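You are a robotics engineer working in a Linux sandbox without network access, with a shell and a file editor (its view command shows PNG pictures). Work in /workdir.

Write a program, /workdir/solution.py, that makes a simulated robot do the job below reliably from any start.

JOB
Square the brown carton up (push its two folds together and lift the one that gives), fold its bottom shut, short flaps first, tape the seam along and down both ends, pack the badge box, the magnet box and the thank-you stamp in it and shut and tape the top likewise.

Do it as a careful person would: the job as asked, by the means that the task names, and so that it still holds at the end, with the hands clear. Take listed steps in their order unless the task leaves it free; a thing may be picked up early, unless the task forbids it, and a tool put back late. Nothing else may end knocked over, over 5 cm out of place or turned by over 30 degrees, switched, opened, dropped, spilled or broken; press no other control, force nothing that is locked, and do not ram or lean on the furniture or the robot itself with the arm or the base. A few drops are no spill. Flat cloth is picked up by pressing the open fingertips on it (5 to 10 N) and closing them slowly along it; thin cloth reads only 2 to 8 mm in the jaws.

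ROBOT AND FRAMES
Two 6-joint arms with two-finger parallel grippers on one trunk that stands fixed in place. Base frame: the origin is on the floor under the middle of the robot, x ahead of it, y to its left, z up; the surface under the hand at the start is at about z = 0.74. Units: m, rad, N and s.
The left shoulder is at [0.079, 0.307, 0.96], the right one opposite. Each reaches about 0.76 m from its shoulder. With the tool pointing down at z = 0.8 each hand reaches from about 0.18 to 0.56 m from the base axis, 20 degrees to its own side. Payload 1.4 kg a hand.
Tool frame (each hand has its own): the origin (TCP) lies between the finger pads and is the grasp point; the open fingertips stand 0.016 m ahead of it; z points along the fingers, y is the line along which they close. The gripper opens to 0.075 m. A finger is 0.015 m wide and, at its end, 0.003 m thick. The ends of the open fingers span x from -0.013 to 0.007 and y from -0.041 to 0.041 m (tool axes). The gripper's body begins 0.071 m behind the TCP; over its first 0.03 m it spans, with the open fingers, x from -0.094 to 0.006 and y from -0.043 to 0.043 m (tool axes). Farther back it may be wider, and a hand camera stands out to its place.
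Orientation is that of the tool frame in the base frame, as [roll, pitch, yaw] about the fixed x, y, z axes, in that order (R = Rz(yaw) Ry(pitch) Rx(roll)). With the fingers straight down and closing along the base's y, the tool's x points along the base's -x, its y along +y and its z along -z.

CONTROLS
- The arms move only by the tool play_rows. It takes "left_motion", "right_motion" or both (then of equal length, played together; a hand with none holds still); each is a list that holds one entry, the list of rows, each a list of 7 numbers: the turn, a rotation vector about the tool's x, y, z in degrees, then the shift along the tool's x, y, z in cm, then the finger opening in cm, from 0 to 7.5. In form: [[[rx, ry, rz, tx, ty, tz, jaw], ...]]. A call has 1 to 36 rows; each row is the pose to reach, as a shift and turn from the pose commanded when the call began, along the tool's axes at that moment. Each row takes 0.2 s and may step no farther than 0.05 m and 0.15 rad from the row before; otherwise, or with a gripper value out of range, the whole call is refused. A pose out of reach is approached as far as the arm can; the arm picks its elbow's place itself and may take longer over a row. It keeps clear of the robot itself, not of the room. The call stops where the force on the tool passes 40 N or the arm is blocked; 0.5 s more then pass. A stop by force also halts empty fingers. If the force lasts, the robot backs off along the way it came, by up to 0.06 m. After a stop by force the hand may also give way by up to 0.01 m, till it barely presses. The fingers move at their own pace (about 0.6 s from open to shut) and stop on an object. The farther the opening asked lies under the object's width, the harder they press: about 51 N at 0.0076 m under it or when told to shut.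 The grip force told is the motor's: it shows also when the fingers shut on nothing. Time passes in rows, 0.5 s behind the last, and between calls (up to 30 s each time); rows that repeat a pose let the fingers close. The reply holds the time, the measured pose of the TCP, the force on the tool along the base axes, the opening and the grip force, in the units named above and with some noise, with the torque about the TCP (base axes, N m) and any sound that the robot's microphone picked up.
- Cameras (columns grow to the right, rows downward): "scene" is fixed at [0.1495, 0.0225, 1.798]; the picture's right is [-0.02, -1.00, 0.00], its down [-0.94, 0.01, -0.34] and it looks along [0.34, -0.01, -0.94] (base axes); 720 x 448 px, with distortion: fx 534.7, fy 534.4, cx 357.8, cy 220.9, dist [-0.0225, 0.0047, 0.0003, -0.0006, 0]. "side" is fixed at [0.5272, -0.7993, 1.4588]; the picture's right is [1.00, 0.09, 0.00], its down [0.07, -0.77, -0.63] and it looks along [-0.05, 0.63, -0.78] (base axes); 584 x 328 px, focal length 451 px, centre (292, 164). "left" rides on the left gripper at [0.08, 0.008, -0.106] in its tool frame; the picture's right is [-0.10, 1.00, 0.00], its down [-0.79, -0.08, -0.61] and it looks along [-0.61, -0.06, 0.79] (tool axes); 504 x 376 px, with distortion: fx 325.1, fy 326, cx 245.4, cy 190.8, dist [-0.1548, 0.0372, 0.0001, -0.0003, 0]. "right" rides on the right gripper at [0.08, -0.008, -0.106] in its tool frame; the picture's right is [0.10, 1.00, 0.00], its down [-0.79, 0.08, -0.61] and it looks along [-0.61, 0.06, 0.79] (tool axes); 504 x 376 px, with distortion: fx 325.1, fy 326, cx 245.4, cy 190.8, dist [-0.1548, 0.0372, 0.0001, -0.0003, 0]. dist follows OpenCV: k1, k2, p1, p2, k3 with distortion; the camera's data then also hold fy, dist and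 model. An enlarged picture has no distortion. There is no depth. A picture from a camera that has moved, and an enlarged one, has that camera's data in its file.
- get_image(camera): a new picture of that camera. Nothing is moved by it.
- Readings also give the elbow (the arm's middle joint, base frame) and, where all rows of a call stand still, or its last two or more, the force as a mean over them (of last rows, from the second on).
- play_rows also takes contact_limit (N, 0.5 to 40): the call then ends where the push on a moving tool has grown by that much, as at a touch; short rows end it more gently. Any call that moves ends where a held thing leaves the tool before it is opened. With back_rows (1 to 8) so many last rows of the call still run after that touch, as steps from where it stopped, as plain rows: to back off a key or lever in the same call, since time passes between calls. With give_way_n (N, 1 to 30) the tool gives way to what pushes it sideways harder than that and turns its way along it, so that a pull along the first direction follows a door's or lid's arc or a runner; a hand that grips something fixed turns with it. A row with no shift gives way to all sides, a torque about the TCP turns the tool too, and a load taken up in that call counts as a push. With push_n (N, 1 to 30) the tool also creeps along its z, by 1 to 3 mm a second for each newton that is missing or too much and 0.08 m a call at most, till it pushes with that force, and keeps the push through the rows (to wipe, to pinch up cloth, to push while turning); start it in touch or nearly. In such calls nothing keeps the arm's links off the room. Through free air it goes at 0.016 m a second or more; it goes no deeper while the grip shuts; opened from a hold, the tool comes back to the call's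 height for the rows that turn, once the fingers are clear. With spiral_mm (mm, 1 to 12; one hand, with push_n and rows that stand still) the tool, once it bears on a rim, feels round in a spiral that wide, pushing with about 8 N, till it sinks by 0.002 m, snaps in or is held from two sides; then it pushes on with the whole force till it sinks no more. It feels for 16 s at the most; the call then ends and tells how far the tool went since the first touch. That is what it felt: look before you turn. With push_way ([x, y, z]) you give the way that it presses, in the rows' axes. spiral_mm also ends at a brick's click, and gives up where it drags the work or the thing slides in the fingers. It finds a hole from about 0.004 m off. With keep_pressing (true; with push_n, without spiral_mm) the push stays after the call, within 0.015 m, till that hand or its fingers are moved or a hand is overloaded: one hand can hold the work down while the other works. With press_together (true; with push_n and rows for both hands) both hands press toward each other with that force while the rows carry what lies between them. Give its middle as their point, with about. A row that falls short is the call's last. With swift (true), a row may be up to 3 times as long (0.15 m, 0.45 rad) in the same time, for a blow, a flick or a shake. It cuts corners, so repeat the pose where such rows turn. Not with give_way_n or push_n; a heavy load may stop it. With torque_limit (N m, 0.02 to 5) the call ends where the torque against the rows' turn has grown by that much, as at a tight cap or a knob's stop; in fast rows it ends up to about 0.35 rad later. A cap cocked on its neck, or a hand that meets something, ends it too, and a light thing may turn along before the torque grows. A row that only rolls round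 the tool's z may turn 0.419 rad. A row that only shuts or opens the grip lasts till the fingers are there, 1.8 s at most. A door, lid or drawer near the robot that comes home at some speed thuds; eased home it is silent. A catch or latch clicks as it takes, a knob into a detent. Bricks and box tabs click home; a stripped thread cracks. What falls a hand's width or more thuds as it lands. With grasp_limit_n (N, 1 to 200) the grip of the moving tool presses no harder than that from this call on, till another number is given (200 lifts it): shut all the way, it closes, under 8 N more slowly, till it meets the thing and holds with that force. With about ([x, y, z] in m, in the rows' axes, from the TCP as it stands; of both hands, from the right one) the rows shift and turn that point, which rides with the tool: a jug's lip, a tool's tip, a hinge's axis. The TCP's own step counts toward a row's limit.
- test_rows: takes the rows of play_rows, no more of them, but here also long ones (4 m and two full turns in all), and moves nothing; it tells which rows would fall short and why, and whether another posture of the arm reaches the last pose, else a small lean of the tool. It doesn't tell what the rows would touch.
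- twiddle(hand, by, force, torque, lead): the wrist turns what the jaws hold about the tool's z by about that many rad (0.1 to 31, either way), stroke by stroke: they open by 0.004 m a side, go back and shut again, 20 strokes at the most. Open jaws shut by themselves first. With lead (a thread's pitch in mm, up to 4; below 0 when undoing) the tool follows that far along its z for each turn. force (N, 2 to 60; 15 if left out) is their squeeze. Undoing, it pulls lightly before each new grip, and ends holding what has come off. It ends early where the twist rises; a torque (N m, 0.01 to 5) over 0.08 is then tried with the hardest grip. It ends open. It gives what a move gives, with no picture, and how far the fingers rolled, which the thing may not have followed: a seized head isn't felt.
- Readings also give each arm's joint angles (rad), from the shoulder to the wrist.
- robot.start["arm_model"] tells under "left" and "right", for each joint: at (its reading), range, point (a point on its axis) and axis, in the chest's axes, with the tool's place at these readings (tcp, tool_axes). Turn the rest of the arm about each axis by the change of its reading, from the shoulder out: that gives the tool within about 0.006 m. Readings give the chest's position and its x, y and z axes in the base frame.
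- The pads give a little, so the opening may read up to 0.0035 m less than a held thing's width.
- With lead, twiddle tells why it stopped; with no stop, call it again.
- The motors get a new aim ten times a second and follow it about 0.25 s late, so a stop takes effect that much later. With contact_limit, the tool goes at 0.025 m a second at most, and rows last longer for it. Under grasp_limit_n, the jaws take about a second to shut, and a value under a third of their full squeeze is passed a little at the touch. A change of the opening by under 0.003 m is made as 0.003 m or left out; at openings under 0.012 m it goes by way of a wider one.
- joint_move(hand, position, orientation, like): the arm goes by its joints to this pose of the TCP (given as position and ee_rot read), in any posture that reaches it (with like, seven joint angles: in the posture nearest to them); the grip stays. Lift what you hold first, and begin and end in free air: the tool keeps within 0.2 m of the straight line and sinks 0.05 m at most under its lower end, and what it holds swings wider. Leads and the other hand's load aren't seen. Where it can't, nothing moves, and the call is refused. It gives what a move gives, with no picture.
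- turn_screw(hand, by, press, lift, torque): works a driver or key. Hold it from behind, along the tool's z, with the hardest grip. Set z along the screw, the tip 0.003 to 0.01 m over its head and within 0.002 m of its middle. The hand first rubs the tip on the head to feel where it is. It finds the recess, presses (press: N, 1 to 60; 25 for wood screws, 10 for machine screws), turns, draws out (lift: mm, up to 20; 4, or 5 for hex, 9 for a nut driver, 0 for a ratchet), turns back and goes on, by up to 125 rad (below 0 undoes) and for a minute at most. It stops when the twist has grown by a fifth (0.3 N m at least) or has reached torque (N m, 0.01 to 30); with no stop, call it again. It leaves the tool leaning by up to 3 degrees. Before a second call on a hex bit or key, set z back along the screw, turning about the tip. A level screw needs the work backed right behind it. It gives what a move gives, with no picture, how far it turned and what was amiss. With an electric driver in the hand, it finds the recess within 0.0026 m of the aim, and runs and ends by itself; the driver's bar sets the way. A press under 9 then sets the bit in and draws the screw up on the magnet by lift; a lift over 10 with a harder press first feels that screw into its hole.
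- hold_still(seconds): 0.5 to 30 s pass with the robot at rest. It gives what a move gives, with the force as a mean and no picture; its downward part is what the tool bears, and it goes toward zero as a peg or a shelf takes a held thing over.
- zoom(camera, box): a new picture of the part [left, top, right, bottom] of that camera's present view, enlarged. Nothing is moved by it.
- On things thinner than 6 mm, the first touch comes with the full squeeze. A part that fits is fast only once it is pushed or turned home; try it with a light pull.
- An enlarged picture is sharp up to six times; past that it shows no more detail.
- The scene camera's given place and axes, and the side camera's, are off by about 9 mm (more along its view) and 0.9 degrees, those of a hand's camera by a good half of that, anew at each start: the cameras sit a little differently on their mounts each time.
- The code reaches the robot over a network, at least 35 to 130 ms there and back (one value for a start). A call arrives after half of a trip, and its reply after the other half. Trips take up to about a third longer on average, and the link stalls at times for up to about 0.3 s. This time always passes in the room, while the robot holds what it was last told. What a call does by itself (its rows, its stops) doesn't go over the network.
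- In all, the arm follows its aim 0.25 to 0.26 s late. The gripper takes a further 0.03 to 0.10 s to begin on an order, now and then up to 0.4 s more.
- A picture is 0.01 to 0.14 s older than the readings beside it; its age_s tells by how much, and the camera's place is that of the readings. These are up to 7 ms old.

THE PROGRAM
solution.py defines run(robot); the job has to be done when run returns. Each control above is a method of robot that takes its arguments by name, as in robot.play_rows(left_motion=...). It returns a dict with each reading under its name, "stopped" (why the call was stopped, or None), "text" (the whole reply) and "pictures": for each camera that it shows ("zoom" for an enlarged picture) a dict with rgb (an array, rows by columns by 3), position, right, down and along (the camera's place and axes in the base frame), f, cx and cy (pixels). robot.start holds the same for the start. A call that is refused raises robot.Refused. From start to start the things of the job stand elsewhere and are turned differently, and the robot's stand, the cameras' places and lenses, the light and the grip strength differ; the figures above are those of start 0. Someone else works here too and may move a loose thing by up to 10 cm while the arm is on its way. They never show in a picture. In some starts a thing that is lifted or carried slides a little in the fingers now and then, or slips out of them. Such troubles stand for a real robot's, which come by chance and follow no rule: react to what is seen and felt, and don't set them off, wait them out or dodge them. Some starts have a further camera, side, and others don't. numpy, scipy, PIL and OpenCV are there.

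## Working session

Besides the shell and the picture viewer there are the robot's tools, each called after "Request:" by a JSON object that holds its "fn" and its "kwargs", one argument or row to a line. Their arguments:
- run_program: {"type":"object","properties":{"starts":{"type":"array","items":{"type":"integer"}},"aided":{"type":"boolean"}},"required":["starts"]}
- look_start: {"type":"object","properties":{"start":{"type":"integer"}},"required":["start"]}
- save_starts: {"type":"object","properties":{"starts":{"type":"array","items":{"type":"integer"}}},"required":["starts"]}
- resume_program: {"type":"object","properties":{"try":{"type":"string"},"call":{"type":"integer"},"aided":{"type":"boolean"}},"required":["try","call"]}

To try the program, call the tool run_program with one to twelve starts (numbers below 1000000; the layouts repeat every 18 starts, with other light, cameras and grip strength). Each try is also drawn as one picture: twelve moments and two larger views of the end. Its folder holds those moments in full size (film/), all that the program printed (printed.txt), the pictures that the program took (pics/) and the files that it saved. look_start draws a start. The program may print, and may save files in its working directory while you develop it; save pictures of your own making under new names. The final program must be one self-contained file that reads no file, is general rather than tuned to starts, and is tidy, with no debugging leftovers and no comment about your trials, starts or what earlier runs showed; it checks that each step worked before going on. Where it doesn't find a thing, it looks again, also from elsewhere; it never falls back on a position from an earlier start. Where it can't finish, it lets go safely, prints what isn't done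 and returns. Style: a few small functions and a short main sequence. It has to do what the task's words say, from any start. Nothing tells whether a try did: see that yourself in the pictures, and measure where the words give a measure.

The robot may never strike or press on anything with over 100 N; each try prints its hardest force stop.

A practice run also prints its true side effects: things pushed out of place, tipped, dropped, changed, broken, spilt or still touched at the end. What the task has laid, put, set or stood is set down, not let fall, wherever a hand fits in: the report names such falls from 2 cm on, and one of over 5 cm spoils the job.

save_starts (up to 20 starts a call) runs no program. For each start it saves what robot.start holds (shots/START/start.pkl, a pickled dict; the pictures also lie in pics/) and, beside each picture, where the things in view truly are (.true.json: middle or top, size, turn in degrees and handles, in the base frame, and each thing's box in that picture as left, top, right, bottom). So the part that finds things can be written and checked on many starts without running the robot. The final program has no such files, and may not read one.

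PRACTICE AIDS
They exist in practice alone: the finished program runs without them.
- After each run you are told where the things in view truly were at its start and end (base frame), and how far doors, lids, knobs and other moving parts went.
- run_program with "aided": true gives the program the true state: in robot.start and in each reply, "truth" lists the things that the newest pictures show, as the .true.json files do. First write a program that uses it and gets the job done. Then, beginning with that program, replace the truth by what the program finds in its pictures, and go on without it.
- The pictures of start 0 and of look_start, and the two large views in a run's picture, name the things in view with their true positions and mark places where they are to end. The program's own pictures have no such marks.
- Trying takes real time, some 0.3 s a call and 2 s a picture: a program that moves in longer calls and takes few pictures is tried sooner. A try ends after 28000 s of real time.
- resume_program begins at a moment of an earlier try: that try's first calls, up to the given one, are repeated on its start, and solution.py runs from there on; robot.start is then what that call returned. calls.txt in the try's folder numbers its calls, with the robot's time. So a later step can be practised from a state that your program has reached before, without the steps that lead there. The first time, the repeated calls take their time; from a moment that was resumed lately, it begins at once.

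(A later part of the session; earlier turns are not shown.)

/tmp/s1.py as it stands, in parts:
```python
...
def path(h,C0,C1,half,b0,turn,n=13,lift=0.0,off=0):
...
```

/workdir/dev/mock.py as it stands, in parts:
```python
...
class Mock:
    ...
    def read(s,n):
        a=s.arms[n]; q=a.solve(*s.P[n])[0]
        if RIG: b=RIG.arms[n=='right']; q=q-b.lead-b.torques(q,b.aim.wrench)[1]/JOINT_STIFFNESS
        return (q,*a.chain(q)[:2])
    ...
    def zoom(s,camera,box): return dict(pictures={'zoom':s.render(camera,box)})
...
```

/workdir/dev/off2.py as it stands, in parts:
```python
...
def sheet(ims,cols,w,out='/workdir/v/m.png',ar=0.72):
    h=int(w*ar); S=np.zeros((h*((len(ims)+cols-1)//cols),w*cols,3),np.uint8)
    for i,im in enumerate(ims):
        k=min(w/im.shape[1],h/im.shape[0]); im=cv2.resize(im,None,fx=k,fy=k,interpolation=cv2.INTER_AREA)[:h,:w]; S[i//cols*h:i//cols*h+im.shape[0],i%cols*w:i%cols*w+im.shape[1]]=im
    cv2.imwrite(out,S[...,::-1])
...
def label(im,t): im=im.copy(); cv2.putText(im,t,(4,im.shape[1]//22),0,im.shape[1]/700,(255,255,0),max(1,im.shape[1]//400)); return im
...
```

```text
truly, at the start (base frame, m): badge box middle [0.31, 0.206, 0.755], turned 26.0 degrees; brown carton inside top [0.383, -0.156, 0.818], turned -75.0 degrees; magnet box middle [0.451, 0.061, 0.757], turned 89.0 degrees; thank-you stamp middle [0.601, 0.12, 0.752], turned 119.0 degrees; brown carton front bottom flap middle [0.34, -0.168, 0.742], turned to 0.0 degrees (shut 90.0, open 0.0); brown carton left bottom flap middle [0.335, -0.133, 0.748], turned to 0.0 degrees (shut 90.0, open 0.0); brown carton back bottom flap middle [0.378, -0.313, 0.751], turned to 0.0 degrees (shut 90.0, open 0.0); brown carton left wall middle [0.417, -0.111, 0.748], turned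 to 2.0 degrees (shut 90.0, open 0.0); brown carton back wall middle [0.464, -0.29, 0.751], turned to 178.0 degrees (shut 90.0, open 0.0); brown carton left top flap middle [0.5, -0.09, 0.748], turned to 0.0 degrees (shut 90.0, open 0.0); brown carton front top flap middle [0.512, -0.123, 0.742], turned to 0.0 degrees (shut 90.0, open 0.0); brown carton back top flap middle [0.55, -0.268, 0.751], turned to 0.0 degrees (shut 90.0, open 0.0); teal tape gun middle [0.444, -0.499, 0.769], turned 24.0 degrees
truly, at the end (base frame, m): brown carton middle [0.355, 0.026, 0.792], turned 20.0 degrees; brown carton inside top [0.381, -0.046, 0.748], turned 20.0 degrees; magnet box middle [0.403, -0.072, 0.763], turned -158.0 degrees; thank-you stamp middle [0.382, -0.019, 0.788], turned -159.0 degrees; teal tape gun middle [0.441, -0.499, 0.769], turned 24.0 degrees; brown carton left top flap middle [0.315, -0.069, 0.836], turned to 95.3 degrees (shut 90.0, open 0.0); brown carton back top flap middle [0.401, -0.08, 0.843], turned to 90.4 degrees (shut 90.0, open 0.0); brown carton left wall middle [0.279, -0.083, 0.792], turned to 87.5 degrees (shut 90.0, open 0.0); brown carton back wall middle [0.414, -0.116, 0.792], turned to 92.5 degrees (shut 90.0, open 0.0); brown carton front top flap middle [0.368, -0.01, 0.843], turned to 90.4 degrees (shut 90.0, open 0.0); brown carton left bottom flap middle [0.315, -0.069, 0.746], turned to 90.1 degrees (shut 90.0, open 0.0)
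truly, parts that move: brown carton front bottom flap turns from 90 (shut) to 0 (open) degrees: 0 at the start, -1.5 to 90.4 on the way, 90 at the end; brown carton left bottom flap turns from 90 (shut) to 0 (open) degrees: 0 at the start, 0 to 165.9 on the way, 90.1 at the end; brown carton back bottom flap turns from 90 (shut) to 0 (open) degrees: 0 at the start, -21.6 to 90.4 on the way, 90 at the end; brown carton left wall turns from 90 (shut) to 0 (open) degrees: 2 at the start, 2 to 135 on the way, 87.5 at the end; brown carton back wall turns from 90 (shut) to 0 (open) degrees: 178 at the start, 45 to 178 on the way, 92.5 at the end; brown carton left top flap turns from 90 (shut) to 0 (open) degrees: 0 at the start, 0 to 164.8 on the way, 95.3 at the end; brown carton front top flap turns from 90 (shut) to 0 (open) degrees: 0 at the start, -0.7 to 90.4 on the way, 90.4 at the end; brown carton back top flap turns from 90 (shut) to 0 (open) degrees: 0 at the start, -1.6 to 90.5 on the way, 90.4 at the end
The carton is packed and taped shut.

start 121: the program ran to its end; ended at 793 s after 509 calls; force stops 0; side effects: none; picture: runs/148_start121/film.png
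truly, at the start (base frame, m): brown carton middle [0.513, -0.089, 0.742], turned -95.0 degrees; badge box middle [0.316, 0.065, 0.755], turned -110.0 degrees; brown carton inside top [0.469, -0.085, 0.818], turned -95.0 degrees; magnet box middle [0.428, 0.133, 0.757], turned -24.0 degrees; thank-you stamp middle [0.549, 0.076, 0.752], turned 171.0 degrees; brown carton left bottom flap middle [0.432, -0.047, 0.748], turned to 0.0 degrees (shut 90.0, open 0.0); brown carton back bottom flap middle [0.412, -0.231, 0.751], turned to 0.0 degrees (shut 90.0, open 0.0); brown carton right bottom flap middle [0.413, -0.266, 0.744], turned to -0.0 degrees (shut 90.0, open 0.0); brown carton front bottom flap middle [0.425, -0.081, 0.742], turned to 0.0 degrees (shut 90.0, open 0.0); brown carton left wall middle [0.516, -0.054, 0.748], turned to 2.0 degrees (shut 90.0, open 0.0); brown carton back wall middle [0.501, -0.238, 0.751], turned to 178.0 degrees (shut 90.0, open 0.0); brown carton right wall middle [0.498, -0.273, 0.744], turned to 2.0 degrees (shut 90.0, open 0.0); brown carton left top flap middle [0.601, -0.061, 0.748], turned to 0.0 degrees (shut 90.0, open 0.0); brown carton back top flap middle [0.589, -0.245, 0.751], turned to 0.0 degrees (shut 90.0, open 0.0); brown carton right top flap middle [0.583, -0.28, 0.744], turned to -0.0 degrees (shut 90.0, open 0.0); brown carton front top flap middle [0.602, -0.096, 0.742], turned to 0.0 degrees (shut 90.0, open 0.0)
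truly, at the end (base frame, m): brown carton middle [0.359, 0.033, 0.792], turned 19.0 degrees; badge box middle [0.384, -0.01, 0.761], turned -155.0 degrees; brown carton inside top [0.384, -0.04, 0.748], turned 19.0 degrees; magnet box middle [0.408, -0.065, 0.763], turned 18.0 degrees; thank-you stamp middle [0.386, -0.011, 0.788], turned -161.0 degrees; teal tape gun middle [0.459, -0.474, 0.769], turned 32.0 degrees; brown carton left top flap middle [0.317, -0.061, 0.833], turned to 98.9 degrees (shut 90.0, open 0.0); brown carton back top flap middle [0.403, -0.074, 0.843], turned to 90.5 degrees (shut 90.0, open 0.0); brown carton back wall middle [0.415, -0.111, 0.792], turned to 92.6 degrees (shut 90.0, open 0.0); brown carton left wall middle [0.281, -0.075, 0.792], turned to 87.4 degrees (shut 90.0, open 0.0); brown carton front top flap middle [0.372, -0.004, 0.843], turned to 90.5 degrees (shut 90.0, open 0.0)
truly, parts that move: brown carton left bottom flap turns from 90 (shut) to 0 (open) degrees: 0 at the start, 0 to 165.4 on the way, 94.2 at the end; brown carton back bottom flap turns from 90 (shut) to 0 (open) degrees: 0 at the start, -20.3 to 90.6 on the way, 90 at the end; brown carton right bottom flap turns from 90 (shut) to 0 (open) degrees: -0 at the start, -0 to 167.8 on the way, 89.7 at the end; brown carton front bottom flap turns from 90 (shut) to 0 (open) degrees: 0 at the start, -1.5 to 90.5 on the way, 90 at the end; brown carton left wall turns from 90 (shut) to 0 (open) degrees: 2 at the start, 2 to 135 on the way, 87.4 at the end; brown carton back wall turns from 90 (shut) to 0 (open) degrees: 178 at the start, 45 to 178 on the way, 92.6 at the end; brown carton right wall turns from 90 (shut) to 0 (open) degrees: 2 at the start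, 2 to 135 on the way, 87.4 at the end; brown carton left top flap turns from 90 (shut) to 0 (open) degrees: 0 at the start, 0 to 167.6 on the way, 98.9 at the end
The carton is packed and taped shut.

start 122: the program ran to its end; ended at 853 s after 513 calls; force stops 0; side effects: none; picture: runs/148_start122/film.png
truly, at the start (base frame, m): badge box middle [0.451, -0.01, 0.755], turned -33.0 degrees; brown carton inside top [0.414, -0.192, 0.818], turned -112.0 degrees; magnet box middle [0.436, 0.163, 0.757], turned 96.0 degrees; thank-you stamp middle [0.701, 0.06, 0.752], turned -178.0 degrees; brown carton back bottom flap middle [0.318, -0.314, 0.751], turned to 0.0 degrees (shut 90.0, open 0.0); brown carton front bottom flap middle [0.373, -0.175, 0.742], turned to 0.0 degrees (shut 90.0, open 0.0); brown carton right bottom flap middle [0.308, -0.348, 0.744], turned to -0.0 degrees (shut 90.0, open 0.0); brown carton left bottom flap middle [0.39, -0.144, 0.748], turned to 0.0 degrees (shut 90.0, open 0.0); brown carton back wall middle [0.4, -0.347, 0.751], turned to 178.0 degrees (shut 90.0, open 0.0); brown carton right wall middle [0.387, -0.38, 0.744], turned to 2.0 degrees (shut 90.0, open 0.0); brown carton left wall middle [0.469, -0.175, 0.748], turned to 2.0 degrees (shut 90.0, open 0.0); brown carton back top flap middle [0.483, -0.38, 0.751], turned to 0.0 degrees (shut 90.0, open 0.0); brown carton front top flap middle [0.538, -0.241, 0.742], turned to 0.0 degrees (shut 90.0, open 0.0); brown carton right top flap middle [0.466, -0.411, 0.744], turned to -0.0 degrees (shut 90.0, open 0.0); brown carton left top flap middle [0.548, -0.207, 0.748], turned to 0.0 degrees (shut 90.0, open 0.0)
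truly, at the end (base frame, m): brown carton middle [0.356, 0.035, 0.792], turned 20.0 degrees; badge box middle [0.383, -0.005, 0.761], turned 23.0 degrees; brown carton inside top [0.382, -0.037, 0.748], turned 20.0 degrees; magnet box middle [0.404, -0.062, 0.763], turned -160.0 degrees; thank-you stamp middle [0.382, -0.007, 0.788], turned -161.0 degrees; brown carton left top flap middle [0.315, -0.06, 0.835], turned to 95.9 degrees (shut 90.0, open 0.0); brown carton back top flap middle [0.401, -0.071, 0.843], turned to 90.5 degrees (shut 90.0, open 0.0); brown carton back wall middle [0.415, -0.107, 0.792], turned to 92.6 degrees (shut 90.0, open 0.0); brown carton left wall middle [0.28, -0.074, 0.792], turned to 87.4 degrees (shut 90.0, open 0.0)
truly, parts that move: brown carton back bottom flap turns from 90 (shut) to 0 (open) degrees: 0 at the start, -22.2 to 90.5 on the way, 90 at the end; brown carton front bottom flap turns from 90 (shut) to 0 (open) degrees: 0 at the start, -1.5 to 90.5 on the way, 90 at the end; brown carton right bottom flap turns from 90 (shut) to 0 (open) degrees: -0 at the start, -0 to 166.4 on the way, 89.7 at the end; brown carton left bottom flap turns from 90 (shut) to 0 (open) degrees: 0 at the start, 0 to 168.4 on the way, 94.5 at the end; brown carton back wall turns from 90 (shut) to 0 (open) degrees: 178 at the start, 45 to 178 on the way, 92.6 at the end; brown carton right wall turns from 90 (shut) to 0 (open) degrees: 2 at the start, 2 to 135 on the way, 87.4 at the end; brown carton left wall turns from 90 (shut) to 0 (open) degrees: 2 at the start, 2 to 135 on the way, 87.4 at the end; brown carton back top flap turns from 90 (shut) to 0 (open) degrees: 0 at the start, -2.4 to 90.6 on the way, 90.5 at the end
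The carton is packed and taped shut.

start 123: the program ran to its end; ended at 1417 s after 779 calls; force stops 0; side effects: none; picture: runs/148_start123/film.png
truly, at the start (base frame, m): brown carton middle [0.33, -0.055, 0.742], turned -84.0 degrees; badge box middle [0.413, 0.148, 0.755], turned 78.0 degrees; brown carton inside top [0.286, -0.06, 0.818], turned -84.0 degrees; magnet box middle [0.611, 0.205, 0.757], turned 142.0 degrees; thank-you stamp middle [0.498, 0.107, 0.752], turned 74.0 degrees; brown carton left bottom flap middle [0.242, -0.029, 0.748], turned to 0.0 degrees (shut 90.0, open 0.0); brown carton front bottom flap middle [0.242, -0.064, 0.742], turned to 0.0 degrees (shut 90.0, open 0.0); brown carton left wall middle [0.326, -0.02, 0.748], turned to 2.0 degrees (shut 90.0, open 0.0); brown carton back bottom flap middle [0.258, -0.213, 0.751], turned to 0.0 degrees (shut 90.0, open 0.0); brown carton back wall middle [0.346, -0.204, 0.751], turned to 178.0 degrees (shut 90.0, open 0.0); brown carton left top flap middle [0.411, -0.011, 0.748], turned to 0.0 degrees (shut 90.0, open 0.0); brown carton right bottom flap middle [0.266, -0.248, 0.744], turned to -0.0 degrees (shut 90.0, open 0.0); brown carton front top flap middle [0.418, -0.045, 0.742], turned to 0.0 degrees (shut 90.0, open 0.0); brown carton right wall middle [0.35, -0.239, 0.744], turned to 2.0 degrees (shut 90.0, open 0.0); brown carton back top flap middle [0.435, -0.194, 0.751], turned to 0.0 degrees (shut 90.0, open 0.0); brown carton right top flap middle [0.435, -0.229, 0.744], turned to -0.0 degrees (shut 90.0, open 0.0)
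truly, at the end (base frame, m): brown carton middle [0.418, 0.037, 0.792], turned 4.0 degrees; badge box middle [0.281, 0.327, 0.755], turned 38.0 degrees; brown carton inside top [0.423, -0.039, 0.748], turned 4.0 degrees; magnet box middle [0.485, 0.324, 0.757], turned 179.0 degrees; thank-you stamp middle [0.38, 0.327, 0.752], turned -1.0 degrees; brown carton back top flap middle [0.434, -0.114, 0.881], turned to 1.3 degrees (shut 90.0, open 0.0); teal tape gun middle [0.451, -0.465, 0.769], turned -12.0 degrees; brown carton left top flap middle [0.316, -0.046, 0.877], turned to 1.3 degrees (shut 90.0, open 0.0); brown carton back wall middle [0.434, -0.115, 0.792], turned to 92.6 degrees (shut 90.0, open 0.0); brown carton front top flap middle [0.418, 0.037, 0.881], turned to 1.2 degrees (shut 90.0, open 0.0); brown carton left wall middle [0.315, -0.046, 0.792], turned to 87.4 degrees (shut 90.0, open 0.0)
truly, parts that move: brown carton left bottom flap turns from 90 (shut) to 0 (open) degrees: 0 at the start, 0 to 169.9 on the way, 91.7 at the end; brown carton front bottom flap turns from 90 (shut) to 0 (open) degrees: 0 at the start, -1.2 to 90.8 on the way, 90.1 at the end; brown carton left wall turns from 90 (shut) to 0 (open) degrees: 2 at the start, 2 to 135 on the way, 87.4 at the end; brown carton back bottom flap turns from 90 (shut) to 0 (open) degrees: 0 at the start, -19.7 to 90.7 on the way, 90 at the end; brown carton back wall turns from 90 (shut) to 0 (open) degrees: 178 at the start, 45 to 178 on the way, 92.6 at the end; brown carton left top flap turns from 90 (shut) to 0 (open) degrees: 0 at the start, 0 to 1.5 on the way, 1.3 at the end; brown carton right bottom flap turns from 90 (shut) to 0 (open) degrees: -0 at the start, -0 to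 172 on the way, 90.1 at the end; brown carton front top flap turns from 90 (shut) to 0 (open) degrees: 0 at the start, -0.8 to 7.1 on the way, 1.2 at the end
turn_over: the carton could not be turned over
turn_over: the carton could not be turned over
turn_over: the carton could not be turned over
turn_over: the carton could not be turned over
turn_over: the carton could not be turned over
turn_over: the carton could not be turned over
turn_over: the carton could not be turned over
Not done: turn the carton over; pack the three things; fold the top's short flaps; fold the top's long flaps; tape the top

start 124: the program ran to its end; ended at 883 s after 546 calls; force stops 1, the hardest at 40 N; side effects: none; picture: runs/148_start124/film.png
truly, at the start (base frame, m): brown carton middle [0.371, -0.258, 0.742], turned -92.0 degrees; badge box middle [0.366, -0.077, 0.755], turned -15.0 degrees; brown carton inside top [0.326, -0.256, 0.818], turned -92.0 degrees; magnet box middle [0.292, 0.034, 0.757], turned 5.0 degrees; thank-you stamp middle [0.272, -0.066, 0.752], turned -148.0 degrees; brown carton left bottom flap middle [0.287, -0.219, 0.748], turned to 0.0 degrees (shut 90.0, open 0.0); brown carton back bottom flap middle [0.276, -0.404, 0.751], turned to 0.0 degrees (shut 90.0, open 0.0); brown carton back wall middle [0.365, -0.407, 0.751], turned to 178.0 degrees (shut 90.0, open 0.0); brown carton right bottom flap middle [0.278, -0.439, 0.744], turned to -0.0 degrees (shut 90.0, open 0.0); brown carton left wall middle [0.372, -0.223, 0.748], turned to 2.0 degrees (shut 90.0, open 0.0); brown carton right wall middle [0.363, -0.443, 0.744], turned to 2.0 degrees (shut 90.0, open 0.0); brown carton front bottom flap middle [0.282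, -0.254, 0.742], turned to 0.0 degrees (shut 90.0, open 0.0); brown carton back top flap middle [0.453, -0.411, 0.751], turned to 0.0 degrees (shut 90.0, open 0.0); brown carton right top flap middle [0.448, -0.446, 0.744], turned to -0.0 degrees (shut 90.0, open 0.0); brown carton left top flap middle [0.457, -0.226, 0.748], turned to 0.0 degrees (shut 90.0, open 0.0); brown carton front top flap middle [0.459, -0.261, 0.742], turned to 0.0 degrees (shut 90.0, open 0.0)
truly, at the end (base frame, m): brown carton middle [0.358, 0.033, 0.792], turned 22.0 degrees; badge box middle [0.385, -0.01, 0.761], turned 25.0 degrees; brown carton inside top [0.386, -0.038, 0.748], turned 22.0 degrees; magnet box middle [0.41, -0.063, 0.763], turned 22.0 degrees; thank-you stamp middle [0.385, -0.009, 0.788], turned -159.0 degrees; brown carton left top flap middle [0.32, -0.063, 0.835], turned to 96.2 degrees (shut 90.0, open 0.0); teal tape gun middle [0.388, -0.612, 0.769], turned 10.0 degrees; brown carton back top flap middle [0.407, -0.072, 0.843], turned to 90.5 degrees (shut 90.0, open 0.0); brown carton left wall middle [0.286, -0.079, 0.792], turned to 87.4 degrees (shut 90.0, open 0.0); brown carton back wall middle [0.421, -0.107, 0.792], turned to 92.6 degrees (shut 90.0, open 0.0); brown carton front top flap middle [0.372, -0.003, 0.843], turned to 90.5 degrees (shut 90.0, open 0.0); brown carton left bottom flap middle [0.32, -0.063, 0.749], turned to 94.5 degrees (shut 90.0, open 0.0)
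truly, parts that move: brown carton left bottom flap turns from 90 (shut) to 0 (open) degrees: 0 at the start, 0 to 166.6 on the way, 94.5 at the end; brown carton back bottom flap turns from 90 (shut) to 0 (open) degrees: 0 at the start, -22.3 to 90.5 on the way, 90 at the end; brown carton back wall turns from 90 (shut) to 0 (open) degrees: 178 at the start, 45 to 178 on the way, 92.6 at the end; brown carton right bottom flap turns from 90 (shut) to 0 (open) degrees: -0 at the start, -0 to 166.1 on the way, 89.7 at the end; brown carton left wall turns from 90 (shut) to 0 (open) degrees: 2 at the start, 2 to 135 on the way, 87.4 at the end; brown carton right wall turns from 90 (shut) to 0 (open) degrees: 2 at the start, 2 to 135 on the way, 87.4 at the end; brown carton front bottom flap turns from 90 (shut) to 0 (open) degrees: 0 at the start, -1.5 to 90.5 on the way, 90 at the end; brown carton back top flap turns from 90 (shut) to 0 (open) degrees: 0 at the start, -1.5 to 90.6 on the way, 90.5 at the end
clear_table: the badge box is not in the fingers
square: stopped in row 8 (left hand): the force on the tool passed its limit at 40 N (the readings are from after the stop); the commanded pose is now the measured one
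The carton is packed and taped shut.

start 125: the program ran to its end; ended at 1350 s after 844 calls; force stops 0; side effects: none; picture: runs/148_start125/film.png
truly, at the start (base frame, m): badge box middle [0.206, 0.041, 0.755], turned -30.0 degrees; brown carton inside top [0.273, -0.254, 0.818], turned -11.0 degrees; magnet box middle [0.327, 0.009, 0.757], turned 89.0 degrees; thank-you stamp middle [0.327, 0.112, 0.752], turned 128.0 degrees; brown carton left bottom flap middle [0.231, -0.287, 0.748], turned to 0.0 degrees (shut 90.0, open 0.0); brown carton front bottom flap middle [0.265, -0.298, 0.742], turned to 0.0 degrees (shut 90.0, open 0.0); brown carton left top flap middle [0.263, -0.12, 0.748], turned to 0.0 degrees (shut 90.0, open 0.0); brown carton left wall middle [0.247, -0.204, 0.748], turned to 2.0 degrees (shut 90.0, open 0.0); brown carton front top flap middle [0.298, -0.123, 0.742], turned to 0.0 degrees (shut 90.0, open 0.0); brown carton back bottom flap middle [0.412, -0.326, 0.751], turned to 0.0 degrees (shut 90.0, open 0.0); brown carton back wall middle [0.429, -0.238, 0.751], turned to 178.0 degrees (shut 90.0, open 0.0); brown carton back top flap middle [0.446, -0.151, 0.751], turned to 0.0 degrees (shut 90.0, open 0.0); teal tape gun middle [0.433, -0.545, 0.769], turned -8.0 degrees; leaflet middle [0.68, -0.115, 0.873], turned -94.0 degrees
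truly, at the end (base frame, m): brown carton middle [0.366, 0.034, 0.792], turned 20.0 degrees; badge box middle [0.392, -0.009, 0.761], turned 23.0 degrees; brown carton inside top [0.392, -0.038, 0.748], turned 20.0 degrees; magnet box middle [0.414, -0.064, 0.763], turned -159.0 degrees; thank-you stamp middle [0.392, -0.008, 0.788], turned -161.0 degrees; brown carton left top flap middle [0.324, -0.06, 0.835], turned to 96.6 degrees (shut 90.0, open 0.0); teal tape gun middle [0.444, -0.561, 0.769], turned -7.0 degrees; brown carton back top flap middle [0.411, -0.072, 0.843], turned to 90.5 degrees (shut 90.0, open 0.0); brown carton left wall middle [0.289, -0.075, 0.792], turned to 87.4 degrees (shut 90.0, open 0.0); brown carton back wall middle [0.423, -0.108, 0.792], turned to 92.6 degrees (shut 90.0, open 0.0); brown carton front top flap middle [0.379, -0.002, 0.843], turned to 90.4 degrees (shut 90.0, open 0.0)
truly, parts that move: brown carton left bottom flap turns from 90 (shut) to 0 (open) degrees: 0 at the start, 0 to 167 on the way, 93.4 at the end; brown carton front bottom flap turns from 90 (shut) to 0 (open) degrees: 0 at the start, -1.5 to 90.6 on the way, 90 at the end; brown carton left top flap turns from 90 (shut) to 0 (open) degrees: 0 at the start, 0 to 165.8 on the way, 96.6 at the end; brown carton left wall turns from 90 (shut) to 0 (open) degrees: 2 at the start, 2 to 135 on the way, 87.4 at the end; brown carton front top flap turns from 90 (shut) to 0 (open) degrees: 0 at the start, -3.8 to 90.5 on the way, 90.4 at the end; brown carton back bottom flap turns from 90 (shut) to 0 (open) degrees: 0 at the start, -22.3 to 90.6 on the way, 90 at the end; brown carton back wall turns from 90 (shut) to 0 (open) degrees: 178 at the start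, 45 to 178 on the way, 92.6 at the end; brown carton back top flap turns from 90 (shut) to 0 (open) degrees: 0 at the start, -1.7 to 90.6 on the way, 90.5 at the end
clear_table: left hand out of reach, approached as far as the arm can
tape: stopped in row 6 (right hand): the held thing left the tool; the commanded pose is now the measured one
tape: stopped in row 14 (right hand): the held thing left the tool; the commanded pose is now the measured one
tape: the tape gun is not in the fingers
The carton is packed and taped shut.
```

```bash
cd /workdir; for s in 114 119 123; do ls runs/148_start$s/pics | grep png | tail -4 | tr '\n' ' '; ls runs/148_start$s/film | tr '\n' ' '; echo; done; cat > /tmp/t9.py <<'E'
exec(open('dev/off2.py').read())
ims=[]
for s in (114,119,123):
    fs=sorted(glob.glob(f'runs/148_start{s}/film/*.png')); ims.append(label(cv2.imread(fs[-1])[...,::-1],str(s)))
fs=sorted(glob.glob('runs/148_start123/pics/*zoom.png'),key=lambda f:int(os.path.basename(f).split('_')[0])); ims.append(label(cv2.imread(fs[-1])[...,::-1],'123 zoom'))
sheet(ims,2,720,ar=0.625)
E
python3 /tmp/t9.py
```

```text
653_scene.png 654_right.png 656_scene.png 657_right.png 00_0s.png 01_92s.png 02_339s.png 03_649s.png 04_765s.png 05_805s.png 06_864s.png 07_875s.png 08_905s.png 09_915s.png 10_948s.png 11_976s.png 
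648_scene.png 649_right.png 651_scene.png 652_right.png 00_0s.png 01_82s.png 02_224s.png 03_664s.png 04_746s.png 05_806s.png 06_823s.png 07_854s.png 08_884s.png 09_901s.png 10_930s.png 11_960s.png 
793_zoom.png 803_zoom.png 813_zoom.png 824_zoom.png 00_0s.png 01_43s.png 02_90s.png 03_133s.png 04_223s.png 05_335s.png 06_463s.png 07_615s.png 08_762s.png 09_940s.png 10_1159s.png 11_1417s.png 
```

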